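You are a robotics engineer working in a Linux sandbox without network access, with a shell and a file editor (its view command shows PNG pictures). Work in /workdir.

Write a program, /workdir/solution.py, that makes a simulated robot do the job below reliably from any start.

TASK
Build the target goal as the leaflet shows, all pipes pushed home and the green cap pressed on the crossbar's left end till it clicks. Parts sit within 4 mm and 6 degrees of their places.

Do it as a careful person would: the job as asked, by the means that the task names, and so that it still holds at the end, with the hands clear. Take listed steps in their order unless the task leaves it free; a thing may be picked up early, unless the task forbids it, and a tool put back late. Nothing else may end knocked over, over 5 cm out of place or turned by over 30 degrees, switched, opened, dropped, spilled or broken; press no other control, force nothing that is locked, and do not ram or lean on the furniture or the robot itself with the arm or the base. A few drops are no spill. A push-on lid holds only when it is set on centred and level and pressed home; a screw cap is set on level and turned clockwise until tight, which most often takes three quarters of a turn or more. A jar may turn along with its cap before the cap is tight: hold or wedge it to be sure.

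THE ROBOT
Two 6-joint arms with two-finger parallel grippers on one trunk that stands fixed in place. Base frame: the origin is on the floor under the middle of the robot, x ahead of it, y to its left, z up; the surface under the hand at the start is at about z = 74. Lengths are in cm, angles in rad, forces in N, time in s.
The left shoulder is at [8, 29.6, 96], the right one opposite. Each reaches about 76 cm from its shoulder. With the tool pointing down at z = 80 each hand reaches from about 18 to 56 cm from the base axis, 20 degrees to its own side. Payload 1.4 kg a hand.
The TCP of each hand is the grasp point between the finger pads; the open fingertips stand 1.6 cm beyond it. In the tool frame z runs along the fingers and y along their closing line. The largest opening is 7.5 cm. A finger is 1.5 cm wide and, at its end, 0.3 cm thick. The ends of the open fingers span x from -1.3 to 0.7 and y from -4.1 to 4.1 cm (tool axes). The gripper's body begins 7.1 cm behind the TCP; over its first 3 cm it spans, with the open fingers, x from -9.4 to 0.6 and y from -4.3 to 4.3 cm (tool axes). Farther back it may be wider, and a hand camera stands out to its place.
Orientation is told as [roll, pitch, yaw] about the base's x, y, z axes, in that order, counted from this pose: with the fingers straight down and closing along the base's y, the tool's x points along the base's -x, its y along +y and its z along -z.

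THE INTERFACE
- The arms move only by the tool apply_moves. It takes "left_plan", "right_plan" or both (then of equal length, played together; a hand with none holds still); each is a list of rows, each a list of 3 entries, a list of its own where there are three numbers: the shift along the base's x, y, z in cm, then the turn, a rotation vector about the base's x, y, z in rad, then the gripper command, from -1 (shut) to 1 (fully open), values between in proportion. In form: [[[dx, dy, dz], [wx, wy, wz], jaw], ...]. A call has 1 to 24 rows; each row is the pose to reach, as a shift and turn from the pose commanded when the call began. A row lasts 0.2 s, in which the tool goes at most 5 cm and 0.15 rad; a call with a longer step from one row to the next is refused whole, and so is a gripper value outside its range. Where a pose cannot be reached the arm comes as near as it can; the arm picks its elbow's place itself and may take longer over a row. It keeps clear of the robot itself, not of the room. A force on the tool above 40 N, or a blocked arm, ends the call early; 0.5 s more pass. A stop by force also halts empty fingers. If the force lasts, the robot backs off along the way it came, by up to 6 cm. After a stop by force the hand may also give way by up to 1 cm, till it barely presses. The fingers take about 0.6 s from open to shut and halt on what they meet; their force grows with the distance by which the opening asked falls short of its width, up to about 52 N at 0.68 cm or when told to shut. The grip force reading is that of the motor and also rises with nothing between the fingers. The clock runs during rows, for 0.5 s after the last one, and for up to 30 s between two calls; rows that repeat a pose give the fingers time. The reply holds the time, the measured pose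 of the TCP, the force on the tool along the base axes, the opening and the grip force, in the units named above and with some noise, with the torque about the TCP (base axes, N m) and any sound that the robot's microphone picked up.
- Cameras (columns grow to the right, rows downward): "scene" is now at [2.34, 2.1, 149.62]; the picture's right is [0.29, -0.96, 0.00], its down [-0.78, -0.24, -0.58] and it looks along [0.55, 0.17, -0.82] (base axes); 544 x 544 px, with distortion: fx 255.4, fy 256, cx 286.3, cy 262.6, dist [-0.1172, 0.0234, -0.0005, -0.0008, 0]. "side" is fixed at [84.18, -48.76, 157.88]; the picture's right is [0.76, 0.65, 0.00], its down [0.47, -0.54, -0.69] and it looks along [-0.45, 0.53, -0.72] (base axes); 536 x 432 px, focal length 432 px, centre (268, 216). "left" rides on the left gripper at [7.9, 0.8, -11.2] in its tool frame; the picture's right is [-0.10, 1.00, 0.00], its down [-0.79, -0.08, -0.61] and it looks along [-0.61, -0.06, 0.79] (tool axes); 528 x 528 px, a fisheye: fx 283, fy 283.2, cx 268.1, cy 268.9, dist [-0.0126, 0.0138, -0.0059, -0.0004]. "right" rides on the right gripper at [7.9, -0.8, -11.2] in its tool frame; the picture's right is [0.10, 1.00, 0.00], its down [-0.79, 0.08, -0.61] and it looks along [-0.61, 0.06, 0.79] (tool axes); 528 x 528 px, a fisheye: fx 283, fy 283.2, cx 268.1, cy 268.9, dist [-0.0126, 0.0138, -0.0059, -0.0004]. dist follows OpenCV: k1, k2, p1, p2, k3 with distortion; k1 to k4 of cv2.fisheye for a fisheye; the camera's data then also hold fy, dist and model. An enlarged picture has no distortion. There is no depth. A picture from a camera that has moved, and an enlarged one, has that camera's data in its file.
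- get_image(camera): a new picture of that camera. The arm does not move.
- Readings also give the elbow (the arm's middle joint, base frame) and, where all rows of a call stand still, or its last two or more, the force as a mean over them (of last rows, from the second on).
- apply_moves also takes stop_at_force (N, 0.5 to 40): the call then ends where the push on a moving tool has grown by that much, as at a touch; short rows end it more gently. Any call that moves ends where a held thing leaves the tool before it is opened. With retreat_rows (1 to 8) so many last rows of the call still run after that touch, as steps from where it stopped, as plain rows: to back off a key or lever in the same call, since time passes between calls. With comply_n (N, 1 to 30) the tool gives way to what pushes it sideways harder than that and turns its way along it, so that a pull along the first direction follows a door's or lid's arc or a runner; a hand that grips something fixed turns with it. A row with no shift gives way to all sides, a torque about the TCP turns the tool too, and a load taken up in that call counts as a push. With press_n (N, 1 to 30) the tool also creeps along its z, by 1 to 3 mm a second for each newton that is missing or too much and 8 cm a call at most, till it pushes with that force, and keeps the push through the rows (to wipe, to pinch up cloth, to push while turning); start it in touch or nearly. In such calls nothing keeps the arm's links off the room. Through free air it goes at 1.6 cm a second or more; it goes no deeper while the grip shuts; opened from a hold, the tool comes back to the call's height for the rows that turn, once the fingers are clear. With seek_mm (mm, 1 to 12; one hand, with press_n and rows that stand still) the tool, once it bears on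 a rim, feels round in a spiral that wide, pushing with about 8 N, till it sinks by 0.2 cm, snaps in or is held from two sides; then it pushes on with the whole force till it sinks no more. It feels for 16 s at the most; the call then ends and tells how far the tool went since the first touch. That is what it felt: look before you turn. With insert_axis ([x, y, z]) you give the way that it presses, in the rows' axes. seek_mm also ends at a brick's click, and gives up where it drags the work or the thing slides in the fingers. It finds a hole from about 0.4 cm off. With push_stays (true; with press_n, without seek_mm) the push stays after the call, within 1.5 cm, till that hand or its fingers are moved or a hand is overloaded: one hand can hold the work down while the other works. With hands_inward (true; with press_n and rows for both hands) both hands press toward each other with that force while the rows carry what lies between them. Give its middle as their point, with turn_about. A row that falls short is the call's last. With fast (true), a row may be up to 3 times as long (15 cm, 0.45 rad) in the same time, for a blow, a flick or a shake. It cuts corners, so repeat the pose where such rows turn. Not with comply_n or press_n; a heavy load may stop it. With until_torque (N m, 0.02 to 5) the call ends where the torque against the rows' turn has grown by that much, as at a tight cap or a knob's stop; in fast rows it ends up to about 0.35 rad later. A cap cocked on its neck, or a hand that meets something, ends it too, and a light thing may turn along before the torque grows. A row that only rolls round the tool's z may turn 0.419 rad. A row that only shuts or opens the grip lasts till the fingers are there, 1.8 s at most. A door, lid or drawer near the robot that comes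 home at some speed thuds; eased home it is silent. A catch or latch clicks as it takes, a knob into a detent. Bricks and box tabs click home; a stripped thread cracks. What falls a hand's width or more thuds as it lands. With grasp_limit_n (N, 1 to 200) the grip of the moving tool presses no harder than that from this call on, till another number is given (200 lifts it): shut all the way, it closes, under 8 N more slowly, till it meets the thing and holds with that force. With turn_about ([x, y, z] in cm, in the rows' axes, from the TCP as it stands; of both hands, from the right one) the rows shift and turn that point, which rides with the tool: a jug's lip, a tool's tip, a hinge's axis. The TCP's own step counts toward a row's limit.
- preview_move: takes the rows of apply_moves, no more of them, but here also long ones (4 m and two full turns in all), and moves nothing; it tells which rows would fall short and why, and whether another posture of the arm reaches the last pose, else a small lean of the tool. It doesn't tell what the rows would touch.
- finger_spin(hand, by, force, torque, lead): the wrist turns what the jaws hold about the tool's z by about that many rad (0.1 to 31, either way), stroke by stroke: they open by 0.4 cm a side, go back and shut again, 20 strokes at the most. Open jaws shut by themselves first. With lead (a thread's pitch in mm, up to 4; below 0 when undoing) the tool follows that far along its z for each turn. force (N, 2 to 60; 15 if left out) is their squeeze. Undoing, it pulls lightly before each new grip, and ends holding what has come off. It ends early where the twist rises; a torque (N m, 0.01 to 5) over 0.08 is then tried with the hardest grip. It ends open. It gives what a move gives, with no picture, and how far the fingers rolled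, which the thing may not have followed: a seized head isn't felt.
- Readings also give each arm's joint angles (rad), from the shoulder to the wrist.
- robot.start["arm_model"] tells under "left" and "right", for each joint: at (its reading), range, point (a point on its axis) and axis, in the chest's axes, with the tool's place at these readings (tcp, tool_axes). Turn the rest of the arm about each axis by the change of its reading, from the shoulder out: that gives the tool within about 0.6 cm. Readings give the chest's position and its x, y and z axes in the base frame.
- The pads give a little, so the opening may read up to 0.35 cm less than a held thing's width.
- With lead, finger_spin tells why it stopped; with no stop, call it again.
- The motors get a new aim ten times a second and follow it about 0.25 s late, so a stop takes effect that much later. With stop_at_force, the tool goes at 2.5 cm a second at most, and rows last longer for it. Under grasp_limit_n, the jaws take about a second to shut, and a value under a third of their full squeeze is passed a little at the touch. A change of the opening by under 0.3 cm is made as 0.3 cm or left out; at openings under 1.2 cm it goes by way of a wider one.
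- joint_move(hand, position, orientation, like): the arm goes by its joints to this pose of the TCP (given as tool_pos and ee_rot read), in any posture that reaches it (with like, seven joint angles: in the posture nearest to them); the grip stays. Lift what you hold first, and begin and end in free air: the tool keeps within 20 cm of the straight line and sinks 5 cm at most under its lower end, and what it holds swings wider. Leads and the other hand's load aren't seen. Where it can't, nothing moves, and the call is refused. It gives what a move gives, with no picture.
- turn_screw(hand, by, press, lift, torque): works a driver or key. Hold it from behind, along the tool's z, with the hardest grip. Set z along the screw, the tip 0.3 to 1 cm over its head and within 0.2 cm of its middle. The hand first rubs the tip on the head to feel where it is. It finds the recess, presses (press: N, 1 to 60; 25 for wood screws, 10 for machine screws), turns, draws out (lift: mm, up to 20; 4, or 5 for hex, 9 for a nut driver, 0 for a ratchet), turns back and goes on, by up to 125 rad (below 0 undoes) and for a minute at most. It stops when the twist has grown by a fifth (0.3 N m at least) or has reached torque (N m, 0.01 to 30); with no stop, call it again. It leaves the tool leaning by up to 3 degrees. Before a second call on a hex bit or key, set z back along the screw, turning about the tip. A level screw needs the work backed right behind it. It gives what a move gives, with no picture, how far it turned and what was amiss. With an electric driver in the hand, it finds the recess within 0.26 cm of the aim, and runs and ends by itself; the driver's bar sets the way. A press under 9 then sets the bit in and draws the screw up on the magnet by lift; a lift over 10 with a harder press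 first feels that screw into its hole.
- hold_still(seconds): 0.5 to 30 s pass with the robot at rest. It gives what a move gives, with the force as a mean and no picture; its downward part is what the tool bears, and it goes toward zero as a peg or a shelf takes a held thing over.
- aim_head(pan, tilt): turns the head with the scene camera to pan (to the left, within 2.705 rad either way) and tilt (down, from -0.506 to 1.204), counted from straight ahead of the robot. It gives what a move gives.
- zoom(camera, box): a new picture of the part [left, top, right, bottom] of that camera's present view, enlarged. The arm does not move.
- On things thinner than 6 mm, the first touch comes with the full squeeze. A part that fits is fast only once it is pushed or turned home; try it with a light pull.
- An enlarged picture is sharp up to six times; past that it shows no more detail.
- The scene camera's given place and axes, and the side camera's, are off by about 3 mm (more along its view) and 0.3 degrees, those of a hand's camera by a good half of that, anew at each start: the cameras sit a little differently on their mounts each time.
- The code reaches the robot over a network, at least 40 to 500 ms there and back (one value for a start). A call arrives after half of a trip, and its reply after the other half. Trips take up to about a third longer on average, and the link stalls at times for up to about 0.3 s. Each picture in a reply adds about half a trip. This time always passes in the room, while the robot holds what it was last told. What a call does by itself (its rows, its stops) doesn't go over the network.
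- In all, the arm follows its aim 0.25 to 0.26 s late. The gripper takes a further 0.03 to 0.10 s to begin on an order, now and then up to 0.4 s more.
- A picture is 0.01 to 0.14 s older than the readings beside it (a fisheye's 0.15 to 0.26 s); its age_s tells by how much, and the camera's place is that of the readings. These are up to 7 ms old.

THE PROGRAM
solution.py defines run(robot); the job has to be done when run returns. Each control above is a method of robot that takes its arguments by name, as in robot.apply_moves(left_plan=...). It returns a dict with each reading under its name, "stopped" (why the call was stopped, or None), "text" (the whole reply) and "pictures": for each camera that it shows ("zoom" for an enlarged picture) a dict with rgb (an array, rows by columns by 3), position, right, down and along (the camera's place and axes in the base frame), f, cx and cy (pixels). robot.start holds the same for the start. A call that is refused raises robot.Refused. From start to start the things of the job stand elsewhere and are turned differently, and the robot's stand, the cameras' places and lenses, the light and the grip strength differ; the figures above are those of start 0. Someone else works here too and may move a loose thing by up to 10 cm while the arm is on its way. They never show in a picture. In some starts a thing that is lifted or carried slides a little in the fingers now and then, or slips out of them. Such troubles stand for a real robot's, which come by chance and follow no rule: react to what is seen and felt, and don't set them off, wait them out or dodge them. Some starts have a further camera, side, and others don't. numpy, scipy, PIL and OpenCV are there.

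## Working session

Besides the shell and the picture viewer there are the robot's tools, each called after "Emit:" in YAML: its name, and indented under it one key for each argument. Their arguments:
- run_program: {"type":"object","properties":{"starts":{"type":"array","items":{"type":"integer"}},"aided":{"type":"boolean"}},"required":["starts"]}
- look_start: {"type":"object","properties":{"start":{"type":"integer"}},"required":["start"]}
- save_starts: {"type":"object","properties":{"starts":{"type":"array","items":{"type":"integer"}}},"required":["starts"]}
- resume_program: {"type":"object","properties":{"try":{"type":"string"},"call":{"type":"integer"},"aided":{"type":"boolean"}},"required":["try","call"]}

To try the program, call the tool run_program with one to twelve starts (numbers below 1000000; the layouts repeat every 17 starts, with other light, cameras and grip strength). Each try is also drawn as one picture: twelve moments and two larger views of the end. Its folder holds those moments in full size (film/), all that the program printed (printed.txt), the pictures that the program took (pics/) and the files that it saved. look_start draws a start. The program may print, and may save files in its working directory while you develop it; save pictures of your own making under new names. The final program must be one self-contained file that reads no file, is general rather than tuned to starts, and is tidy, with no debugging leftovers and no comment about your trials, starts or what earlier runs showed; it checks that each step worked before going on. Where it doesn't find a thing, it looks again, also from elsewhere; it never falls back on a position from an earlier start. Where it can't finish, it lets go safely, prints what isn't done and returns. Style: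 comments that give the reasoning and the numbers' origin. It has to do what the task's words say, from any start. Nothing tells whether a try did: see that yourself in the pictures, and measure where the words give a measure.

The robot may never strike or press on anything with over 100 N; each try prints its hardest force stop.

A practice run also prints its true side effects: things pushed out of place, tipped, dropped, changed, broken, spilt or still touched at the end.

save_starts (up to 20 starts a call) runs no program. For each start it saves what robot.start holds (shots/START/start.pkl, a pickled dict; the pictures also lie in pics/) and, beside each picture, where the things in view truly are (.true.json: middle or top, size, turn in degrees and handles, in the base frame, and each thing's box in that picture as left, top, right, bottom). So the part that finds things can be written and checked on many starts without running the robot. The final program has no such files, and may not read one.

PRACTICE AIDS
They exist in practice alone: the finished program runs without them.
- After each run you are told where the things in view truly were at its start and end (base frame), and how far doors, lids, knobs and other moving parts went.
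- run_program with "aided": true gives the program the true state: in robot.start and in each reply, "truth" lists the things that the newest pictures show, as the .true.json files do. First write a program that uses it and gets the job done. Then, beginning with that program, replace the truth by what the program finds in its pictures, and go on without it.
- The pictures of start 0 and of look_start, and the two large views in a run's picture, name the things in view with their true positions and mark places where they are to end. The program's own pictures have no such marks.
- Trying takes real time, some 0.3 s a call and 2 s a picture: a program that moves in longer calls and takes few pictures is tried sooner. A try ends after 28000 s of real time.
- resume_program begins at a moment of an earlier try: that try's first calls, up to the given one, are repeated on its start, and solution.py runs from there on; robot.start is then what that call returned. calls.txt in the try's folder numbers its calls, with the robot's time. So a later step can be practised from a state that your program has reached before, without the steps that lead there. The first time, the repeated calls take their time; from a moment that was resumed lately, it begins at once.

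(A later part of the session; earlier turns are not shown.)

```bash
cd /workdir && cat src/60_room.py
```

```text
# ======================================================================================
# The room: where things are, as the cameras tell it.
# ======================================================================================

PLATFORM = 16.5              # front of the robot's platform; the table begins a little beyond it
ROBOT_BODY = [box((-20, PLATFORM), (-46, 46), (0, 88)), Tube((0, 0, 80), (0, 0, 160), 4)]    # with the mast
PLACES = np.array(list(itertools.product(range(14, 96), range(-72, 73), [0.0])))    # all within reach


class Room(Rig):
    def __init__(self, robot):
        super().__init__(robot)
        pictures = robot.start["pictures"]
        self.rng = np.random.default_rng(0)
        self.head = Node(self.belief, camera_pose(pictures["scene"]), np.zeros(6))
        self.scene = Node(self.belief, np.eye(4), sigmas((0.3, 0.3, 0.5), 0.3 * DEG), self.head)
        self.cameras = {"scene": self.scene, "left": self.left.camera, "right": self.right.camera}
        self.lenses = {name: Lens(pictures[name]) for name in self.cameras}
        self.balances = {name: white_balance(pictures[name]) for name in self.cameras}
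        self.parts = [Part(self.belief, name, kind) for name, kind in kit()]
        self.leaflet, *self.pieces = self.parts
        self.frame = self.pieces[0]
        self.frame.fitted = True
        self.supports = {}       # each part's cradles or holder, which stay when it is taken
        self.wall = 50.0         # on the left, at least a hand's width beyond where parts are laid out

    @property
    def known(self):
        return [part for part in self.parts if part.known and (self.frame.known or not part.fitted)]

    @property
    def stands(self):
        return [stand for stands in self.supports.values() for stand in stands]

    def blockers(self, camera):
        """All that can hide something from a camera: (owner, pose, solids, growth)."""
        result = [(part, part.pose, part.solids, 0.03) for part in self.known]
        result += [(None, *fixed, 0) for fixed in self.stands + [(np.eye(4), ROBOT_BODY[:1])]]
        for arm in self.arms:
            (T, gripper), limbs = arm.bodies()
            result.append((arm, *limbs, 0.5))
            if camera is arm.camera:     # the palm and fingers hide things from it, but not its own body
                result += [(camera, T, gripper[:3], 0.5), (arm, T, gripper[5:], 0.25)]
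            else:
                result.append((arm, T, gripper, 0.3))
        return result

    def snap(self, name, points=None, margin=1.0):
        """A new view from a camera, enlarged to the points and so many cm around them."""
        camera, lens = self.cameras[name], self.lenses[name]
        half = np.inf
        if points is not None:
            local = apply(inv(camera.pose), points)
            uv = lens.project(local)
            palm = [b[1:] for b in self.blockers(camera) if b[0] is camera]
            inside = lens.shows(uv) & ~hidden(np.array(points), camera.pose[:3, 3], palm)
            if inside.any():
                low, high = uv[inside].min(axis=0), uv[inside].max(axis=0)
                half = (high - low).max() / 2 + margin * lens.f[0] / norm(local, axis=1).mean()
        if half > 0.27 * lens.size[0]:
            picture = self.robot.get_image(camera=name)["pictures"][name]
        else:
            half = int(max(half, lens.size[0] / 12))     # sharp up to six times
            u, v = np.clip((low + high) / 2, half, lens.size - half).astype(int).tolist()
            picture = self.robot.zoom(camera=name, box=[u - half, v - half, u + half, v + half])["pictures"]["zoom"]
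        if name == "scene":
            self.head.value = camera_pose(picture)
        return View(picture, camera, self.balances[name])

    def study(self, views, parts):
        """Fits parts to views taken from where the cameras now are; returns each one's Fit."""
        parts = [p for p in parts if any(v.shows(v.pixels(apply(p.pose, p.skin))).any() for v in views)]
        return fit(self.belief, views, parts, self.blockers, self.rng)

    def visible(self, camera, points, ignore=()):
        """Which points nothing hides from a camera."""
        return ~hidden(points, camera.pose[:3, 3], [b[1:] for b in self.blockers(camera) if b[0] not in ignore])

    def claimed(self, view, points, part):
        """Which points line up with something else of the part's colour, which would look the same."""
        if part.hints and part.name == "green cap":      # it may have rolled onto the plate
            return np.zeros(len(points), bool)
        alike = [(p.pose, [s for s in p.solids if s.colour == part.colour], 0.2) for p in self.known if p is not part]
        return hidden(2 * points - view.eye, view.eye, alike)

    def in_sight(self, view, part):
        """The share of a part that a view shows."""
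        points = apply(part.pose, part.skin)
        return np.mean(view.shows(view.pixels(points)) & self.visible(view.camera, points, [part]))

    def refit(self, views, parts, unsettle):
        """As study(), but a fit can lock on to the wrong edges, and things do shift. So it supposes
        in turn hardly any shift, a common one and a big one, and keeps what suits best."""
        saved, trials = self.belief.save(), []
        for scale, handicap, enough in ((0.15, 0, 1.15), (1, 0.02, 0.8), (6, 0.2, 0)):
            self.belief.restore(saved)
            unsettle(scale)
            results = self.study(views, parts)
            share, worst, _ = overall(results.values())
            trials.append((share + worst / 2 - handicap, self.belief.save(), results))
            score, state, results = max(trials, key=first)
            if score > enough or not results:
                break
        self.belief.restore(state)
        return results

    def orient(self, view, parts):
        """Finds where a camera is among parts that rest, allowing for a nudge to the frame."""
        def unsettle(scale):
            self.frame.loosen(np.array([0.15, 0.15, 0.01]) * scale, Z * 0.6 * DEG * scale)
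            for arm in self.arms:
                if view.camera is arm.camera or arm.part and arm.part.fitted:
                    arm.hand.loosen(WANDER[:3] * scale, WANDER[3:] * scale)

        return self.refit([view], parts, unsettle)

    def locate(self, views, part):
        """Measures where a part is among others; returns the Fit of the part."""
        for view in views:
            self.orient(view, [other for other in self.known if other is not part])
        return overall(self.refit(views, [part], part.unsettle).values())

    def guesses(self, view, part, rest):
        """Tries a part that rests this way at all places that show its colour, and at all turns.
        Returns the poses that suit a view best, each with its cost."""
        lying = abs(rest[2, 2]) < 0.5
        floor = (TABLE + TRAY) / 2 if part.kind.grasps else TABLE
        height = CRADLE if part.is_pipe and lying else floor - apply(rest, part.skin)[:, 2].min()
        pivot = apply(rest, part.solids[0].centre)
        rest, marks = shift((*-pivot[:2], height)) @ rest, PLACES + Z * (pivot[2] + height)
        uv = view.pixels(marks)
        keep = view.shows(uv)
        if not keep.any():
            return []
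        scale = view.f[0] / norm(marks[keep].mean(axis=0) - view.eye)     # pixels per cm
        coloured = cv2.dilate(view.colour(part.colour), np.ones((int(1.5 * scale) + 1,) * 2))
        keep &= coloured.ravel()[view.index(uv)] > 0.5
        places = PLACES[keep][self.visible(view.camera, marks[keep]) & ~self.claimed(view, marks[keep], part)]
        # Within a cell of 20 cm, the outline looks much the same everywhere.
        cells = [places[(places // 20 == cell).all(axis=1)] for cell in np.unique(places // 20, axis=0)]
        middle = PLACES[np.argmin(norm(uv - view.size / 2, axis=1))]
        radius = norm(apply(rest, part.skin)[:, :2], axis=1).max()
        turns = 1 if part.round and not lying else int(6 + 3 * radius) * 2 + 1
        trials = []
        for T in pose(R=spin(Z, np.arange(turns) * 2 * np.pi / turns)) @ rest:
            edges = Edges(view, part, T=shift(middle) @ T, spacing=scale * part.reach / 12)
            pick = self.rng.permutation(np.flatnonzero(edges.outline))[:60]
            if len(pick):
                trials += [trial for cell in cells for trial in best_places(edges, pick, T, cell, scale)]
        best = []
        for cost, T in sorted(trials, key=first)[:400]:
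            gaps = (gap(B @ shift(part.middle), T @ shift(part.middle)) for _, B in best)
            if len(best) < 6 and not any(distance < 2.5 and angle < 1.2 for distance, angle in gaps):
                best.append((cost, T))
        return best

    def suppose(self, part, T, view):
        """Puts a part near a pose and fits it to a view; returns how convincing that is, 0 to 1."""
        part.place(inv(view.camera.pose) @ T, view.camera)     # a guess shares its camera's errors
        part.attach(None)
        part.loosen((0.6, 0.6, 3), (0.3, 0.3, 0.6 / part.reach), shift(part.centre))
        # The frame stands on the table, a part there or on a tray, and a lost one on anything.
        height, tilt = (0.9 if part.hints else 0.3, 0.01) if part.kind.grasps else (0.08, 1e-4)
        motion = adjoint(shift(-part.centre)) @ part.motion()
        self.belief.observe(motion[2:5], np.zeros(3), (height, tilt, tilt))
        part.known = True
        if part.hints and part.kind.grasps:      # it may lie aslant
            results = self.refit([view], [part], lambda k: part.loosen(0, k * DEG * (X + Y), shift(part.centre)))
        else:
            self.note_support(part)
            results = self.study([view], [part])
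        result = results.get(part, Fit(0, 0, 0))
        edges = Edges(view, part, [b[1:] for b in self.blockers(view.camera) if b[0] is not part], spacing=3)
        rim = edges.outline
        others = [p for p in self.known if p is not part and not (p.fitted and part.hints)]
        if result.share <= FITS or rim.sum() < 10 or any(part.pierces(p) or p.pierces(part) for p in others):
            return 0
        contrast = edges.contrast(edges.uv[None, rim], 3, rim)[0]
        contrast *= ~self.claimed(view, apply(part.pose, edges.points[rim]), part)
        seen = self.in_sight(view, part)
        return (np.mean([*result[:2], contrast.mean(), worst_side(contrast, edges.normal[rim])])
                * min(0.4 + seen, 0.85 + 0.15 * seen))

    def search(self, part, views, least):
        """Looks for a part in some views, and marks it as known if it scores at least so much."""
        rests = part.kind.rests if part.hints else part.kind.rests[:1]
        guesses = sorted([(cost - 2 * part.odds(T), T, view) for view in views for rest in rests
                          for cost, T in self.guesses(view, part, rest)], key=first)
        guesses = guesses[:9] + [(0, T, view) for T in part.hints for view in views]
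        if part.name == "crossbar":
            guesses += [(0, T @ turn(Y * np.pi, part.middle), view) for _, T, view in guesses[:2]]
        saved, supports, trials = self.belief.save(), self.supports.copy(), []
        for _, T, view in guesses:
            trials.append((self.suppose(part, T, view) + part.odds(part.pose), part.pose, view))
            self.belief.restore(saved)
            part.known, self.supports = False, supports.copy()
        score, *best = max(trials, key=first, default=[0])
        part.known = score > least and self.suppose(part, *best) > 0
        if part.known and not part.was_lost:
            self.wall = max(self.wall, part.centre[1] + 11)

    def search_all(self, parts, views):
        """Clear finds are taken first, so that a short pipe isn't seen in a piece of a longer one."""
        for least, part in itertools.product((0.58, 0.35), parts):
            if not part.known:
                self.search(part, views, least)

    def note_support(self, part):
        """Cradles and holders look just like the tray, so their places follow from the parts'."""
        T = part.pose
        if "target" in part.name:
            self.supports[part] = [(pose(T[:3, 3] * (1, 1, 0), rot(Z * heading(T[:3, 0]))), holder_shape())]
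        elif part.is_pipe:
            inset = 4.2 if part.name == "crossbar" else 2.0
            self.supports[part] = [(pose(apply(T, Z * at) * (1, 1, 0), rot(Z * heading(T[:3, 2]))), cradle_shape())
                                   for at in (inset, 2 * part.middle[2] - inset)]
```

```bash
cd /workdir && cat lg.sh; W=220 ./lg.sh 038_start130 0 2000 crossbar | head -80
```

```text
#!/bin/bash
# lg.sh run [from-call] [to-call] [pattern]
awk -v a=${2:-0} -v b=${3:-99999} '{n=substr($2,2)+0; if($2!~/^#/)n=last; last=n; if(n>=a&&n<=b)print}' /workdir/runs/$1*/log.txt | grep -E "${4:-STEP|route|OFFSET|press|END|REPLY|grip|SETB|Error}" | sed -e 's/gates.*//' -e 's/  */ /g' -e 's/^ *[0-9]* #/#/' | cut -c1-${W:-150}
#8 search crossbar True [39.42 28.4 76.32] z [ 1. 0.01 -0.02] [0.69 0.49 0. 0. 0. 0.63 0. 0.6 0. 0.6 0.61 0.68] 85s
#759 STEP 14 crossbar
#760 route crossbar [39.71 28.18 76.59] pick left at[ 0.1 0. 16.8] z[0.9 0. 0.5] x[ 0.5 0. -0.9] w2.1 3.1s
#770 route crossbar [39.39 28.17 80.86] pass at[-0.7 0. 32.7] z[ 0.9 0. -0.5] x[-0.5 0. -0.9] w2.8 0.7s
#782 SETBACK the fingers missed the crossbar
#786 route crossbar [31.29 -4.56 91.5 ] pass at[-0. 0. 23.2] z[-1. 0. -0.] x[-0. 0. 1.] w2.1 0.8s
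#807 route crossbar [ 41.22 1.57 109.21] fit 0.2s
#841 SETBACK the crossbar sticks
#847 route crossbar [ 33.56 -36.59 94.61] fit 0.2s
#918 SETBACK the crossbar does not go in
#924 route crossbar [ 33.54 -35.9 95.32] fit 0.2s
#951 SETBACK the crossbar sticks
#957 route crossbar [ 33.06 -35.05 94.91] fit 0.2s
#984 SETBACK the crossbar sticks
#990 route crossbar [ 32.85 -34.08 95.02] fit 0.3s
#1016 SETBACK the crossbar sticks
#1022 route crossbar [ 32.3 -33.76 95.1 ] fit 0.2s
#1049 SETBACK the crossbar sticks
#1055 route crossbar [ 31.65 -32.76 95.34] fit 0.2s
#1094 SETBACK the crossbar sticks
#1109 DONE ['crossbar', 'green cap']
```

```bash
cd /workdir && cat tmp/pp.py; W=260 ./lg.sh 038_start130 759 790 . | head -90
```

```text
# pp.py run size cols n1 n2 ... : montage of raw pictures
import sys; from replay import picmap; import glob,subprocess
d=glob.glob('runs/'+sys.argv[1]+'*')[0]; calls,pm=picmap(d)
from PIL import Image,ImageDraw
size,cols=int(sys.argv[2]),int(sys.argv[3]); ns=[int(x) for x in sys.argv[4:] if int(x) in pm]
im=Image.new('RGB',(size*cols,size*((len(ns)+cols-1)//cols)))
for i,n in enumerate(ns):
    p=Image.open(pm[n][:-4]+'png').convert('RGB').resize((size,size),Image.LANCZOS); ImageDraw.Draw(p).text((2,2),str(n),fill='yellow'); im.paste(p,(i%cols*size,i//cols*size))
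im.save('tmp/m.png')
#759 view r639 n2 frame:87/58 net:93/45 yellow:45/29 blueta:81/46 orange:75/59 pad:98/51 pad:93/50 crossb:97/50
#759 view l421 n2 frame:90/50 net:86/50 pad:94/51 blackc:75/32
#759 view r639 l421 n1 tee:87/71
#759 END [-0.01 0.01 -0.04] [-0.04 -0.09 -0.04]
#759 CHECKPOINT 14
#759 STEP 14 crossbar
#760 view s331 n2 leafle:96/85 frame:67/59 net:80/34 yellow:50/7 blueta:69/58 orange:61/15 pad:76/26 pad:81/36 crossb:60/11 tee:62/39 tee:57/44 blackc:84/61
#760 route crossbar [39.71 28.18 76.59] pick left at[ 0.1 0. 16.8] z[0.9 0. 0.5] x[ 0.5 0. -0.9] w2.1 3.1s
#762 move right 17 [ 23.5 -32.8 132.17] err [-0.22 -0.42 0.29] dq [-503 -798 -356 -90 256 1143] e [-35 0 -9 0 -13 -6] F [ 0. -0. 0.]
#764 move left 38 [37.56 28.01 80.47] err [-0.07 -0.07 0.02] dq [-1283 -163 578 164 -433 1009] e [ 8 0 -4 10 12 7] F [ 0. -0. 0.]
#765 view l283 n2 leafle:95/50 frame:63/36 net:86/70 pad:79/49 blackc:71/17
#765 view l283 n2 crossb:91/8
#766 move left 5 [39.75 28.2 76.46] err [-0.09 -0. -0.03] dq [ -16 206 -49 -161 -16 -17] e [3 0 2 1 6 2] F [ 0. -1. 0.]
#767 view l283 n2 leafle:92/50 frame:57/30 net:80/63 yellow:59/36 pad:89/49 blackc:86/50
#767 view l283 n2 crossb:87/7
#768 grip left (0, 200) 2.04 51.2
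#769 move left 6 [39.41 28.18 80.76] err [-0.32 0.01 -0.21] dq [ 0 -152 -49 201 0 0] e [ 1 1 7 1 0 -1] F [-1. 1. -2.]
#770 view l283 n2 leafle:93/50 frame:56/22 net:87/65 yellow:67/43 pad:91/50 blackc:60/10
#770 view l283 n2 crossb:94/7
#770 route crossbar [39.39 28.17 80.86] pass at[-0.7 0. 32.7] z[ 0.9 0. -0.5] x[-0.5 0. -0.9] w2.8 0.7s
#773 move left 42 [31.34 -4.66 91.38] err [-0.16 0.02 -0.28] dq [1023 152 -662 585 190 -899] e [ 1 8 -4 7 -4 16] F [-1. 0. -1.]
#775 move right 22 [ 29.61 -23.22 89.65] err [-0.23 0.15 0.03] dq [-195 883 1112 -254 -772 1117] e [ 6 -5 2 8 6 0] F [0. 1. 0.]
#777 view r283 n2 leafle:91/50 frame:71/51 net:72/60 yellow:50/24 blueta:52/46 pad:93/55 pad:96/50 tee:79/54 greenc:98/87 blackc:68/45
#777 view l283 n2 leafle:100/50 frame:51/28 net:80/56 yellow:92/77 blueta:86/70 orange:79/46 pad:84/46 tee:69/50 greenc:85/66 blackc:80/47
#777 view r283 l283 n2 crossb:76/7
#778 move right 5 [ 29.58 -19.94 86.74] err [-0.32 -0.08 -0.01] dq [ 133 32 113 -284 -52 186] e [-9 0 8 8 -3 -9] F [-0. 1. -0.]
#779 view r283 n2 leafle:100/50 frame:73/47 net:84/49 yellow:53/20 blueta:81/62 pad:94/54 pad:100/51 tee:72/50 greenc:96/88
#779 view r283 n3 crossb:71/16
#780 move right 1 [ 29.85 -19.91 86.74] err [-0.08 -0.11 0.05] dq [ 13 -1 -5 -14 2 17] e [-6 -1 0 7 0 -7] F [ 0. -0. -0.]
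#781 view r283 n2 leafle:100/50 frame:70/35 net:84/30 yellow:56/24 blueta:75/45 pad:91/49 pad:100/51 tee:79/50 greenc:98/87
#781 view r283 n3 crossb:67/6
#782 grip right (0, 200) 2.04 51.0
#782 SETBACK the fingers missed the crossbar
#783 grip left (0, 200) 2.04 50.9
#784 grip right (3.84,) 3.84 0.0
#785 move right 4 [ 29.63 -23.43 89.84] err [-0.05 -0.07 0.2 ] dq [-139 -27 -113 281 45 -192] e [ -4 -11 2 5 1 -2] F [0. 0. 0.]
#786 view s763 n2 leafle:99/50 net:91/50 crossb:48/8 blackc:87/66 blackc:89/48
#786 route crossbar [31.29 -4.56 91.5 ] pass at[-0. 0. 23.2] z[-1. 0. -0.] x[-0. 0. 1.] w2.1 0.8s
#788 move right 22 [ 23.64 -32.58 131.82] err [-0.09 -0.21 -0.04] dq [ 241 -871 -1110 244 797 -1107] e [-48 -1 -1 3 -41 -6] F [0. 0. 0.]
#790 move left 31 [ 41.51 1.42 109.24] err [ 0.16 -0.04 -0.47] dq [ -780 -179 76 -554 -1216 1966] e [ 2 5 3 3 12 -3] F [-0. -0. -1.]
```

```bash
cd /workdir && cat src/20_parts.py
```

```text
# ======================================================================================
# The kit. Sizes are measured from enlarged pictures. Each part has its origin in the
# middle of its underside as it is fitted, with z up, y to the left and x to the back.
# ======================================================================================

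TABLE = 74.0                 # height of the table top, from the robot's description
TRAY = 74.6                  # floor of the two trays
CRADLE = 76.83               # axis of a pipe on its cradles
PIPE, PIPE_BORE = 1.065, 0.78         # radii of half-inch pipe
FITTING, FITTING_BORE = 1.415, 1.18   # radii of sockets, caps and the tees' stems
HALF_WIDTH, HALF_DEPTH = 12.5, 6.0    # from the frame's middle to its four sockets
SOCKET_TOP, SOCKET_FLOOR = 5.86, 2.87
PLATE = 0.35                 # top of the frame's green plate
SLOT_X, SLOT_PITCH, SLOT_TOP = -0.5, 6.8, 2.15
SHORT, LONG = 12.97, 16.97   # lengths of the pipes
BAR_SHAFT, BAR = 31.3, 33.35  # the crossbar up to its collar, and with it
BAR_BALANCE = 17.5           # the collar draws its centre of mass off the middle
CAP_HEIGHT, CAP_DEPTH = 2.0, 1.8
NET_HEIGHT, PAD_HEIGHT = 8.0, 10.97
TEE_AXIS, TEE_HALF, TEE_DEPTH = 3.88, 2.19, 2.4
DISC = 2.7                   # radius of a target
TARGET_HEIGHT = {"yellow": 7.7, "blue": 11.7, "orange": 7.7}   # leaflet, left to right


def frame_shape():
    w, d, h, stub = HALF_WIDTH, HALF_DEPTH, FITTING, 3.4
    solids = [box((-7.2, d), (-w, w), (0, PLATE), "green"),
              Tube((d, stub - w, h), (d, w - stub, h), PIPE, "white", ends=(False, False))]
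    for side in (1, -1):
        y = side * w
        solids += [Tube((stub - d, y, h), (d - stub, y, h), PIPE, "white", ends=(False, False)),
                   Tube((d, y, h), (d, y - side * stub, h), FITTING, "white", ends=(False, True))]
        for x in (d, -d):
            end = x - np.sign(x) * stub
            solids += [Tube((x, y, 0), (x, y, SOCKET_TOP), FITTING, "white", FITTING_BORE),
                       Tube((x, y, 0.1), (x, y, SOCKET_FLOOR), FITTING - 0.1),
                       Tube((x, y, h), (end, y, h), FITTING, "white", ends=(False, True))]
    for y in (SLOT_PITCH, 0, -SLOT_PITCH):
        for dx, dy in ((0.83, 1.13), (0.44, 0.74)):      # the block, and the slot in it
            solids.append(box((SLOT_X - dx, SLOT_X + dx), (y - dy, y + dy), (PLATE, SLOT_TOP), "black"))
    return solids


def pipe_shape(length):
    return [Tube((0, 0, 0), (0, 0, length), PIPE, "white", PIPE_BORE)]


def bar_shape():
    """The crossbar runs along its z from the free end to the collar."""
    return [Tube((0, 0, 0), (0, 0, BAR_SHAFT), PIPE, "white", PIPE_BORE, (True, False)),
            Tube((0, 0, BAR_SHAFT), (0, 0, BAR), FITTING, "white")]


def cap_shape(colour):
    """The low dome on top has no edge of its own, so the model ends at the shoulder."""
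    return [Tube((0, 0, 0), (0, 0, CAP_HEIGHT), FITTING, colour)]


def pad_shape():
    return [Tube((0, 0, 0), (0, 0, PAD_HEIGHT), 1.99, "red", 1.33)]


def tee_shape():
    return [Tube((0, 0, 0), (0, 0, TEE_AXIS - 1.1), FITTING, "white", FITTING_BORE, (True, False)),
            Tube((0, -TEE_HALF, TEE_AXIS), (0, TEE_HALF, TEE_AXIS), 1.47, "white", 1.28)]


def net_shape():
    rail = (1.42 - HALF_WIDTH, HALF_WIDTH - 1.42)
    sleeves = [Tube((0, y, 0), (0, y, NET_HEIGHT), 1.46, "black", 1.29) for y in (HALF_WIDTH, -HALF_WIDTH)]
    rails = [box((-0.25, 0.25), rail, zs, "black") for zs in ((0, 0.8), (NET_HEIGHT - 0.8, NET_HEIGHT))]
    return sleeves + rails + [box((-0.05, 0.05), rail, (0.8, NET_HEIGHT - 0.8))]


def target_shape(colour):
    """A disc with a white ring on each face, on a stem with a tapered tip."""
    middle = TARGET_HEIGHT[colour] - DISC
    stem = box((-0.4, 0.4), (-0.7, 0.7), (0.26, middle - DISC + 0.1)).corners
    tip = itertools.product((-0.27, 0.27), (-0.57, 0.57), [0])
    return [Tube((-0.4, 0, middle), (0.4, 0, middle), DISC, colour, chamfer=0.1),
            Tube((-0.43, 0, middle), (0.43, 0, middle), 1.76, "white", 1.1),
            Hull([*tip, *stem, middle * Z], colour)]


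def leaflet_shape():
    """An A3 sheet that leans back by 30 degrees."""
    sheet = box((0, 0.2), (-21, 21), (0, 29.7)).corners
    return [Hull(apply(turn(Y * 30 * DEG), sheet), "white")]


@functools.cache
def cradle_shape():
    return [box((-0.9, 0.9), ys, (TRAY, top))
            for ys, top in (((-2.3, 2.3), 75.7), ((1.2, 2.1), 77.1), ((-2.1, -1.2), 77.1))]


@functools.cache
def holder_shape():
    return [box((-0.9, 0.9), (-1.2, 1.2), (TABLE, 76.6))]


def palm_shape(lens):
    """The gripper without fingers, in its tool frame: slide, motor, plug, stalk and camera."""
    back = apply(lens, -2.3 * Z)
    return [box((-9.4, 0.6), (-4.3, 4.3), (-9.3, -7.1)), Tube((-4.4, 0, -9.3), (-4.4, 0, -19.5), 3.0),
            box((-9.4, -7), (-1.5, 1.5), (-12.5, -9.3)),
            Tube((-1.4, 0, -12.5), back, 0.7), Tube(apply(lens, -0.4 * Z), back, 1.45)]


@functools.lru_cache
def fingers_shape(opening):
    outline = [(0.6, 0, 1.5), (0.6, 0.3, 1.5), (-0.4, 0, 1.6), (-0.4, 0.3, 1.6),
               (-1.5, 0, -7.1), (0.4, 2.6, -6.1), (0.4, 2.6, -7.1),
               (-7.4, 0, -6.1), (-7.4, 0, -7.1), (-8.4, 2.6, -6.1), (-8.4, 2.6, -7.1)]
    return [Hull([(x, side * (opening / 2 + y), z) for x, y, z in outline]) for side in (1, -1)]


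# The tool's pose in a part's frame, the part's width there, and how little it is liked.
Grasp = namedtuple("Grasp", "tool width cost")
# What like parts share: their solids, the turns that leave them looking the same, their
# grasps, the ways that they can rest (first as they are laid out) and the squeeze in N.
Kind = namedtuple("Kind", "solids twins grasps rests squeeze")

UPRIGHT, LYING, SIDEWAYS, UPSIDE_DOWN = (turn(v * np.pi) for v in (0 * Z, Y / 2, X / 2, Y))
ROUND = pose(R=spin(Z, np.arange(0, 360, 15) * DEG))
TWO_WAYS = ROUND[::12]


def grasps(width, heights, pitches, yaws=(0,), bite=0.0, cost=0.0, on=np.eye(4)):
    """Grasps on the z axis of a part, or of a frame `on` it; the axis passes `bite` beyond the TCP."""
    return [Grasp(on @ pose(Z * height, tool_axes(yaw * DEG, pitch * DEG)) @ shift((0.2, 0, -bite)),
                  width, cost + (pitch / 120) ** 2)
            for height, pitch, yaw in itertools.product(heights, pitches, yaws)]


def either_end(length):
    return np.concatenate([ROUND, ROUND @ turn(Y * np.pi, Z * length / 2)])


def pipe_kind(length):
    heights = np.linspace(length / 2, length - 1.7, 3)
    return Kind(pipe_shape(length), either_end(length),
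                grasps(2 * PIPE, heights, range(-90, 91, 15)), [LYING, UPRIGHT], 200)


def cap_kind(colour):
    held = grasps(2 * FITTING, [1.25], range(-90, 91, 15), bite=0.75)
    # At full stretch a shallower hold gains reach, but leaves less for the cap to slide.
    for bite, cost in ((0.75, 0.3), (0.97, 0.8), (1.2, 2.2)):
        held += grasps(2 * FITTING, [1.5], (37, 42, 46, 49, 51, 53, 55), bite=bite, cost=cost)
    from_below = grasps(2 * FITTING, [1.0], range(120, 241, 30), bite=0.9, cost=1)
    return Kind(cap_shape(colour), ROUND, held + from_below, [UPRIGHT, LYING, UPSIDE_DOWN], 200)


def target_kind(colour):
    middle = TARGET_HEIGHT[colour] - DISC
    by_rim = grasps(2 * DISC, [middle], (-15, 0, 15, 30, 37, 45, 52))
    for roll in (-40, -20, 20, 40):
        by_rim += grasps(2 * DISC, [middle], (15, 30, 42), cost=abs(roll) / 50, on=turn(X * roll * DEG, middle * Z))
    by_faces = grasps(0.8, [middle + 1], range(-75, 76, 25), [90], cost=1.5)
    from_flat = grasps(2 * DISC, [middle], (-90, -60, 75, 90, 120), bite=1.3, cost=1)
    return Kind(target_shape(colour), TWO_WAYS, by_rim + by_faces + from_flat, [UPRIGHT, LYING], 200)


def tee_kind():
    by_ends = grasps(2 * TEE_HALF, [TEE_AXIS], range(-90, 121, 15), bite=-0.1)
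    across = grasps(2.94, [TEE_AXIS], range(-90, 91, 15), [90])
    for y, roll in itertools.product((-1.7, 1.7), (-20, 20)):        # aslant, beside the stem
        across += grasps(2.94, [0], (0, 30), [90], bite=0.9, cost=2.5, on=pose((0, y, TEE_AXIS), rot(Y * roll * DEG)))
    by_stem = grasps(2 * FITTING, [1.3], (60, 90, 120, 150), range(0, 180, 30), bite=0.8, cost=1)
    return Kind(tee_shape(), TWO_WAYS, by_ends + across + by_stem, [UPRIGHT, LYING, SIDEWAYS], 200)


def net_kind():
    on_sleeve = grasps(2.92, (4.0, 6.0), range(15, 91, 15), range(30, 151, 15), bite=0.3, on=shift(-HALF_WIDTH * Y))
    return Kind(net_shape(), TWO_WAYS, on_sleeve, [UPRIGHT, LYING], 200)


def kit():
    """The names and kinds of all things, those first that are the hardest to mistake."""
    bar = Kind(bar_shape(), ROUND,
               grasps(2 * FITTING, [BAR - 0.8], range(-90, 91, 15), bite=0.7)
               + grasps(2 * PIPE, (14, 17, 23, 26), (-120, -105, -90, -60, -45, 45, 60, 75, 90, 105, 120)),
               [LYING], 200)
    pad = Kind(pad_shape(), either_end(PAD_HEIGHT),
               grasps(3.98, (5.5, 7.5, 9.5), range(-90, 91, 15)), [UPRIGHT, LYING], 15)
    return [("leaflet", Kind(leaflet_shape(), ROUND[:1], [], [UPRIGHT], 0)),
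            ("frame", Kind(frame_shape(), ROUND[:1], [], [UPRIGHT], 0)),
            ("net", net_kind()), *[(colour + " target", target_kind(colour)) for colour in TARGET_HEIGHT],
            *[("pad", pad)] * 2, *[("short pipe", pipe_kind(SHORT))] * 2, ("crossbar", bar),
            *[("long pipe", pipe_kind(LONG))] * 2, *[("tee", tee_kind())] * 2,
            ("green cap", cap_kind("green")), *[("black cap", cap_kind("black"))] * 2]
```

```bash
cd /workdir && cat src/40_vision.py
```

```text
# ======================================================================================
# Pictures, and fitting the parts' edges to them.
# ======================================================================================

# Hue (middle and half width, degrees) and least saturation of the kit's colours.
HUES = {"red": (0, 13, 0.5), "orange": (20, 10, 0.66), "yellow": (51, 12, 0.68),
        "green": (120, 56, 0.25), "blue": (222, 25, 0.36)}
# The share of a part's edge points that fit a picture, the same on its worst side, and their number.
Fit = namedtuple("Fit", "share worst points")
FITS = 0.42                  # a wrong pose seldom gets this share, a right one nearly always
ABSENT = 0.25                # below this share a part just isn't there
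EDGE_BIAS = np.array([0.4, 0.25, 0.25, 0.2, 0.2])    # pixels, see refine()
BINS = 8                     # edge directions told apart in the coarse search


def ramp(value, low, high):
    return np.clip((value - low) / (high - low), 0, 1)


def sample(image, uv):
    """Bilinear values of an image at a 2-d array of places."""
    return cv2.remap(image, uv.astype(np.float32), None, cv2.INTER_LINEAR,
                     borderMode=cv2.BORDER_REPLICATE)


def camera_pose(picture):
    axes = np.array([picture["right"], picture["down"], picture["along"]]).T
    return pose(picture["position"], Rotation.from_matrix(axes).as_matrix())


def white_balance(picture):
    """Gains that undo a camera's colour cast: the palest things in sight are white or grey."""
    pixels = np.asarray(picture["rgb"], float).reshape(-1, 3)
    pixels = pixels[pixels.max(axis=1) < 248]
    paleness = pixels.min(axis=1)
    white = np.median(pixels[paleness >= np.quantile(paleness, 0.97)], axis=0)
    return np.clip(white.mean() / white, 0.88, 1.14)


class Lens:
    """The projection of one picture."""

    def __init__(self, picture):
        self.f = np.array([picture["f"], picture.get("fy") or picture["f"]])
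        self.c = np.array([picture["cx"], picture["cy"]]) - 0.5   # to pixel indices
        self.dist, self.fisheye = picture.get("dist"), picture.get("model") == "fisheye"
        self.size = np.array(picture["rgb"].shape[1::-1])

    def project(self, points):
        """Pixels of points given in the camera's axes; far outside for those behind it."""
        xy, z = points[..., :2], points[..., 2:]
        if self.fisheye:
            r = norm(xy, axis=-1, keepdims=True) + 1e-9
            angle = np.arctan2(r, z)
            bent = angle * np.polyval([*self.dist[::-1], 1], np.minimum(angle, 1.4) ** 2)
            return xy / r * bent * self.f + self.c
        xy = np.where(z > 0.1, xy / np.maximum(z, 0.1), 50.0)
        if self.dist is not None:
            k1, k2, p1, p2, k3 = self.dist
            x, y = xy[..., :1], xy[..., 1:]
            rr = np.minimum(x * x + y * y, 3.0)
            xy = (xy * (1 + rr * (k1 + rr * (k2 + rr * k3)) + 2 * (p1 * y + p2 * x))
                  + rr * np.array([p2, p1]))
        return xy * self.f + self.c

    def shows(self, uv, margin=3):
        inside = np.all((uv > margin) & (uv < self.size - 1 - margin), axis=-1)
        if self.fisheye:     # the lens leaves the picture's corners black
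            inside &= norm(uv - self.c, axis=-1) < 0.56 * self.size[0] - margin
        return inside


class View(Lens):
    """A picture, the node of the camera that took it, and maps of its edges and colours."""

    def __init__(self, picture, camera, balance=(1, 1, 1)):
        super().__init__(picture)
        self.camera = camera
        self.rgb = np.asarray(picture["rgb"], np.float32) * np.float32(balance)
        self.smooth = cv2.GaussianBlur(self.rgb, (0, 0), 0.9)
        self.gx = cv2.Scharr(self.smooth, cv2.CV_32F, 1, 0, scale=1 / 32)
        self.gy = cv2.Scharr(self.smooth, cv2.CV_32F, 0, 1, scale=1 / 32)
        # Most of a picture is plain, so a low quantile of the slope measures the grain.
        self.grain = max(0.25, float(np.quantile(np.hypot(self.gx, self.gy)[::3, ::3], 0.35)))
        # A grey table may pass for white or black, but a part is still lighter or darker than it.
        # Likewise the green cap is greener than the frame's plate.
        logs = np.log(self.smooth + 20)
        self.shades = {"white": logs.min(axis=2), "black": -logs.max(axis=2),
                       "green": 1.5 * (logs[..., 1] - logs[..., ::2].max(axis=2))}
        self._colours, self._distances = {}, None

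    @property
    def eye(self):
        return self.camera.pose[:3, 3]

    def pixels(self, points):
        return self.project(apply(inv(self.camera.pose), points))

    def index(self, uv):
        """Indices of the nearest pixels in the flattened picture."""
        uv = np.clip(uv + 0.5, 0, self.size - 1).astype(np.int32)
        return uv[..., 1] * self.size[0] + uv[..., 0]

    def colour(self, name):
        """How well each pixel suits a colour of the kit, from 0 to 1."""
        if name not in self._colours:
            hue, sat, val = cv2.split(cv2.cvtColor(self.smooth / 255, cv2.COLOR_RGB2HSV))
            if name == "white":
                like = ramp(-sat, -0.36, -0.22) * ramp(val, 0.15, 0.33)
            elif name == "black":
                like = ramp(-val, -0.46, -0.32) * ramp(-sat * val, -0.19, -0.11)
            else:
                middle, width, least = HUES[name]
                off = np.abs((hue - middle + 180) % 360 - 180)
                least = least - 0.15 * ramp(val, 0.93, 1)        # glare washes colours out
                like = ramp(width - off, -3, 2) * ramp(sat - least, -0.08, 0.04) * ramp(sat * val, 0.04, 0.1)
            self._colours[name] = like.astype(np.float32)
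        return self._colours[name]

    def distances(self):
        """For each edge direction, the distance of each pixel from such an edge."""
        if self._distances is None:
            strongest = np.argmax(self.gx ** 2 + self.gy ** 2, axis=2)[..., None]
            gx, gy = (np.take_along_axis(g, strongest, 2)[..., 0] for g in (self.gx, self.gy))
            low = 1.2 + 1.5 * self.grain
            edge = cv2.Canny(np.int16(gx * 50), np.int16(gy * 50), low * 50, low * 100, L2gradient=True) > 0
            angle = np.arctan2(gy, gx) * BINS / np.pi
            self._distances = np.array([
                cv2.distanceTransform(
                    np.uint8(~(edge & (np.abs((angle - k + BINS / 2) % BINS - BINS / 2) < 1))),
                    cv2.DIST_L2, 3) for k in range(BINS)])
        return self._distances


def hidden(points, eye, blockers):
    """Which points are hidden by any of the blockers, each (pose, solids, growth)."""
    result = np.zeros(len(points), bool)
    rays = unit(points - eye)
    for T, solids, grow in blockers:
        back = inv(T)
        local, local_eye, local_rays = apply(back, points), apply(back, eye), rays @ T[:3, :3]
        for solid in solids:
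            to = solid.centre - local_eye
            near = (to @ to - (local_rays @ to) ** 2 < (solid.reach + abs(grow) * 2) ** 2) & ~result
            if near.any():
                result[near] = solid.hides(local[near], local_eye, grow)
    return result


class Edges:
    """Points along the edges of a part that a view should show, some pixels apart."""

    def __init__(self, view, part, blockers=(), T=None, spacing=5.0):
        T = part.pose if T is None else T
        eye = view.eye
        local_eye = apply(inv(T), eye)
        self.view, self.part = view, part
        columns = [[], [], [], [], []]
        for solid in part.solids:
            if solid.colour:
                step = spacing * max(norm(solid.centre - local_eye) - solid.reach / 2, 5) / view.f[0]
                for points, tangent, out, outline in solid.edges(local_eye, step):
                    n = len(points)
                    values = (points, np.broadcast_to(tangent, (n, 3)), np.broadcast_to(out, (n, 3)),
                              np.broadcast_to(outline, n), np.full(n, solid.colour))
                    for column, value in zip(columns, values):
                        column.append(value)
        columns = [np.concatenate(column) for column in columns]
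        points = apply(T, columns[0])
        keep = view.shows(view.pixels(points))
        keep[keep] = ~hidden(points[keep], eye, [(T, part.solids, -0.02), *blockers])
        self.points, self.tangents, self.outward, self.outline, self.colours = (c[keep] for c in columns)
        self.project(T)

    def __len__(self):
        return len(self.points)

    def project(self, T):
        """Sets the points' pixels, normals, and pixel motion per motion of the part."""
        to_camera = inv(self.view.camera.pose) @ T
        points = apply(to_camera, self.points)
        self.uv = self.view.project(points)
        slope = np.stack([self.view.project(points + 1e-3 * axis) - self.uv
                          for axis in to_camera[:3, :3].T], axis=2) * 1e3
        along = unit(np.einsum("nij,nj->ni", slope, self.tangents))
        normal = along[:, ::-1] * [1, -1]
        outward = np.einsum("nij,nj,ni->n", slope, self.outward, normal)
        self.normal = normal * np.where(outward < 0, -1, 1)[:, None]
        self.flow = np.concatenate([slope, np.cross(self.points[:, None], slope)], axis=2)

    def motion(self):
        """How the part moves against the camera, in its own axes, with each unknown."""
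        return adjoint(inv(self.part.pose)) @ (self.part.motion() - self.view.camera.motion())

    def colour_at(self, offsets):
        """How well the picture suits the part's colour at these offsets along each normal."""
        like = np.zeros((len(self), len(offsets)))
        for name in set(self.colours):
            pick = self.colours == name
            like[pick] = sample(self.view.colour(name), self.across(offsets)[pick])
        return like

    def across(self, offsets):
        return self.uv[:, None] + offsets[None, :, None] * self.normal[:, None]

    def match(self, reach):
        """Offset along its normal of each point's likeliest edge, and a weight from 0 to 1."""
        view, rows = self.view, np.arange(len(self))
        offsets = np.arange(-np.ceil(reach) - 1, np.ceil(reach) + 2)
        tangent = self.normal[:, ::-1] * [1, -1]
        line = self.across(offsets)
        gx, gy = (sum(sample(g, line + k * tangent[:, None]) for k in (-1.2, 0, 1.2)) / 3
                  for g in (view.gx, view.gy))
        nx, ny = self.normal[:, 0, None, None], self.normal[:, 1, None, None]
        rise = gx * nx + gy * ny
        across, along = norm(rise, axis=2), norm(gx * ny - gy * nx, axis=2)
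        before, here, after = across[:, :-2], across[:, 1:-1], across[:, 2:]
        floor = 0.6 + 2.0 * view.grain
        good = (here >= before) & (here > after) & (here > floor) & (along[:, 1:-1] < 0.45 * here)
        # An outline has the part's colour inside it, and that of a black part can't darken outward.
        coloured = np.maximum(*(self.colour_at(offsets[1:-1] - depth) for depth in (2, 4))) > 0.3
        darkens = (self.colours == "black")[:, None] & (rise[:, 1:-1].sum(axis=2) < -12)
        good &= ~self.outline[:, None] | coloured & ~darkens
        strength = good * here / (here + 3 * floor)
        best = np.argmax(strength * np.sqrt(here) * np.exp(-(offsets[1:-1] / reach) ** 2), axis=1)
        a, b, c = before[rows, best], here[rows, best], after[rows, best]
        peak = np.clip((a - c) / np.minimum(2 * (a - 2 * b + c), -1e-6), -0.5, 0.5)
        return offsets[1:-1][best] + peak, strength[rows, best]

    def contrast(self, uv, depth, pick):
        """For each row of trial pixels, how clearly (0 to 1) the part's colour ends at each picked point."""
        inside, outside = (self.view.index(uv + k * depth * self.normal[pick]) for k in (-1, 1))
        result = np.zeros(inside.shape)
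        for name in set(self.colours[pick]):
            some, like = self.colours[pick] == name, self.view.colour(name).ravel()
            shade = self.view.shades.get(name, like).ravel()
            result[:, some] = like[inside[:, some]] * ramp(shade[inside[:, some]] - shade[outside[:, some]], 0.05, 0.3)
        return result

    def misfit(self, uv, reach, pick):
        """Mean cost of the picked points for each row of trial pixels: 0 if edges and colours suit."""
        view, normal, index = self.view, self.normal[pick], self.view.index
        bins = np.round(np.arctan2(normal[:, 1], normal[:, 0]) * BINS / np.pi).astype(np.int32) % BINS
        cost = np.minimum(view.distances().ravel()[index(uv) + bins * view.size.prod()] / reach, 1)
        for name in set(self.colours[pick]):
            rim = (self.colours[pick] == name) & self.outline[pick]
            like = view.colour(name).ravel()
            cost[:, rim] += 0.6 * (1 - like[index(uv[:, rim] - 3 * normal[rim])])
            if name != "white":
                cost[:, rim] += 0.3 * like[index(uv[:, rim] + 3 * normal[rim])]
        return cost.mean(axis=1)


def coarse_step(belief, edge_sets, rng):
    """Searches the poses that the belief allows for the one whose edges suit the picture
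    best, by narrowing a cloud of random trials, and returns the step to it."""
    total = sum(len(e) for e in edge_sets)
    picks = [rng.permutation(len(e))[:max(8, 200 * len(e) // total)] for e in edge_sets]
    flow = np.concatenate([(e.flow[k] @ e.motion()).reshape(-1, len(belief.P))
                           for e, k in zip(edge_sets, picks)])
    variance, axes = np.linalg.eigh(belief.P)
    root = axes * np.sqrt(np.maximum(variance, 0))
    variance, axes = np.linalg.eigh((flow @ root).T @ (flow @ root) / (len(flow) / 2))
    sway = np.sqrt(variance[variance > 1.0])         # pixels per standard deviation
    if len(sway) == 0 or sway.max() < 2:
        return np.zeros(len(belief.P))
    basis = root @ axes[:, variance > 1.0]
    moves = np.float32(flow @ basis)
    reach = np.clip(sway.max() / 3, 3, 14)
    trials = rng.normal(size=(int(np.clip(200 * sway.max(), 600, 5000)), len(sway))) * 1.4
    trials[0] = 0
    while True:
        shifts = (np.float32(trials) @ moves.T).reshape(len(trials), -1, 2)
        cost, start = 0.004 * np.sum(trials ** 2, axis=1), 0
        for e, k in zip(edge_sets, picks):
            uv = np.float32(e.uv[k]) + shifts[:, start:start + len(k)]
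            cost += e.misfit(uv, reach, k) * len(k) / shifts.shape[1]
            start += len(k)
        best = trials[np.argsort(cost)[:30]]
        if reach < 2.2:
            return basis @ best[0]
        reach *= 0.75
        scatter = rng.normal(size=(600, len(sway))) * np.minimum(0.6 * reach / sway, 0.7)
        trials = np.vstack([best, np.repeat(best, 20, axis=0) + scatter])


def refine(belief, edge_sets, prior, step, reaches):
    """Iterated Kalman update from the edges found near the predicted ones."""
    P = prior[0]
    for reach in reaches:
        belief.restore(prior, step)
        blocks = []
        for e in edge_sets:
            e.project(e.part.pose)
            # Blur, glare and shading make a part look a little fatter, shifted or squashed. No
            # number of points averages that out, so these are five more unknowns.
            nx, ny = e.normal.T
            J = np.c_[np.einsum("nij,ni->nj", e.flow, e.normal),
                      e.outline, nx, ny, nx * nx - ny * ny, 2 * nx * ny]
            blocks.append((J, *e.match(reach)))
        G = np.vstack([e.motion() for e in edge_sets])
        GP = G @ P
        S, start = GP @ G.T, G @ step
        change = np.zeros((len(blocks), 11))
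        for width in (2 * reach, reach, max(0.6 * reach, 1.5)):
            info, pull, biases = np.zeros_like(S), np.zeros(len(S)), []
            for i, ((J, offset, weight), e) in enumerate(zip(blocks, edge_sets)):
                k = slice(6 * i, 6 * i + 6)
                w = weight * np.maximum(1 - ((offset - J @ change[i]) / width) ** 2, 0) ** 2
                sums = (J.T * w) @ np.c_[J, offset]
                biases.append(inv(sums[6:, 6:11] + np.diag(EDGE_BIAS ** -2)) @ sums[6:])
                sums = sums[:6] - sums[:6, 6:11] @ biases[-1]
                H, g = sums[:, :6], sums[:, 11]
                # The model, too, is only good to 0.1 mm and 0.1 degree.
                A = adjoint(shift(e.points.mean(axis=0)))
                damp = inv(np.eye(6) + H @ A @ np.diag(sigmas(0.01, 0.1 * DEG) ** 2) @ A.T)
                info[k, k], pull[k] = damp @ H, damp @ (g + H @ start[k])
            gain = inv(np.eye(len(S)) + info @ S)
            change[:, :6] = (S @ gain @ pull - start).reshape(-1, 6)
            change[:, 6:] = [bias[:, 11] - bias[:, :6] @ c[:6] for bias, c in zip(biases, change)]
        step = GP.T @ gain @ pull
    belief.restore(prior, step)
    shrink = GP.T @ gain @ info @ GP
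    belief.P = P - (shrink + shrink.T) / 2
    return step


def worst_side(scores, normals):
    """The lowest mean score among the sides of an outline. A pipe's long sides fit wherever it
    is along its axis, so its ends have to be judged on their own."""
    sides = np.maximum(normals @ ROUND[::2, :2, 0].T, 0) ** 4
    return np.min((scores @ sides + 0.5) / (sides.sum(axis=0) + 1), axis=-1)


def best_places(edges, pick, T, places, scale):
    """Shifts the outline of a part at pose T to places 1 cm apart, then more finely around the best
    of them. Returns the few poses that suit best, each with its cost."""
    edges.project(shift(places.mean(axis=0)) @ T)
    for steps in ([0], [-0.33, 0, 0.33]):
        places = (places[:, None] + list(itertools.product(steps, steps, [0]))).reshape(-1, 3)
        uv = edges.view.pixels(places[:, None] + apply(T, edges.points[pick]))
        contrast = edges.contrast(uv, 0.6 * scale, pick)
        costs = (edges.misfit(uv, scale, pick) - contrast.mean(axis=1)
                 - worst_side(contrast, edges.normal[pick]) / 2)
        order = np.argsort(costs)[:10]
        places = places[order]
    return [(cost, shift(place) @ T) for cost, place in zip(costs[order], places)]


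def agreement(edges):
    """How well a part lies on the edges of a view."""
    edges.project(edges.part.pose)
    offset, weight = edges.match(2.5)
    fits, rim = (weight > 0) & (np.abs(offset) < 1.2 + edges.view.f[0] / 1500), edges.outline
    counts = np.where(rim, 1.0, 0.4)                 # creases are often too faint to see
    if edges.part.is_pipe:       # only the last 2 cm show at which end the crossbar has its collar
        rim = rim & (np.abs(edges.points[:, 2] - edges.part.middle[2]) > edges.part.middle[2] - 2)
    return Fit(np.average(fits, weights=counts), worst_side(fits[rim], edges.normal[rim]), len(fits))


def overall(fits):
    """One Fit for several: a geometric mean, so that a good one can't make up for a bad one."""
    if not fits:
        return Fit(0.5, 0.3, 0)
    share, worst, points = np.array(list(fits)).T
    means = np.exp(np.average(np.log(np.maximum([share, worst], 0.05)), 1, np.minimum(points, 80)))
    return Fit(*means, points.sum())


def fit(belief, views, parts, blockers, rng):
    """Updates the belief from the edges of these parts in all the views at once, leaving out
    parts that fit badly. Returns the Fit of each part in sight."""
    def trace():
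        sets = [Edges(view, part, [b[1:] for b in around if b[0] is not part])
                for view in views for around in [blockers(view.camera)] for part in parts]
        return [e for e in sets if len(e) >= 10]

    prior, results = belief.save(), {}
    while sets := trace():
        step = coarse_step(belief, sets, rng)
        for reaches in ((5, 3.5), (2.5, 2)):
            belief.restore(prior, step)
            sets = trace() or sets
            step = refine(belief, sets, prior, step, reaches)
        seen = [part for part in parts if any(e.part is part for e in sets)]
        results.update({part: overall([agreement(e) for e in sets if e.part is part]) for part in seen})
        parts = [part for part in seen if results[part].share > FITS]
        if parts == seen:
            break
        belief.restore(prior)
    return results
```

```bash
cd /workdir && python3 - 038_start130 500 3 760 765 767 777 779 781 < tmp/pp.py; ls runs/038_start130/ov_07[5-9]* | head -30
```

```text
runs/038_start130/ov_0754.jpg
runs/038_start130/ov_0755.jpg
runs/038_start130/ov_0758.jpg
runs/038_start130/ov_0759.jpg
runs/038_start130/ov_0760.jpg
runs/038_start130/ov_0765.jpg
runs/038_start130/ov_0767.jpg
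runs/038_start130/ov_0770.jpg
runs/038_start130/ov_0776.jpg
runs/038_start130/ov_0777.jpg
runs/038_start130/ov_0779.jpg
runs/038_start130/ov_0781.jpg
runs/038_start130/ov_0786.jpg
runs/038_start130/ov_0793.jpg
runs/038_start130/ov_0794.jpg
runs/038_start130/ov_0797.jpg
runs/038_start130/ov_0799.jpg
```

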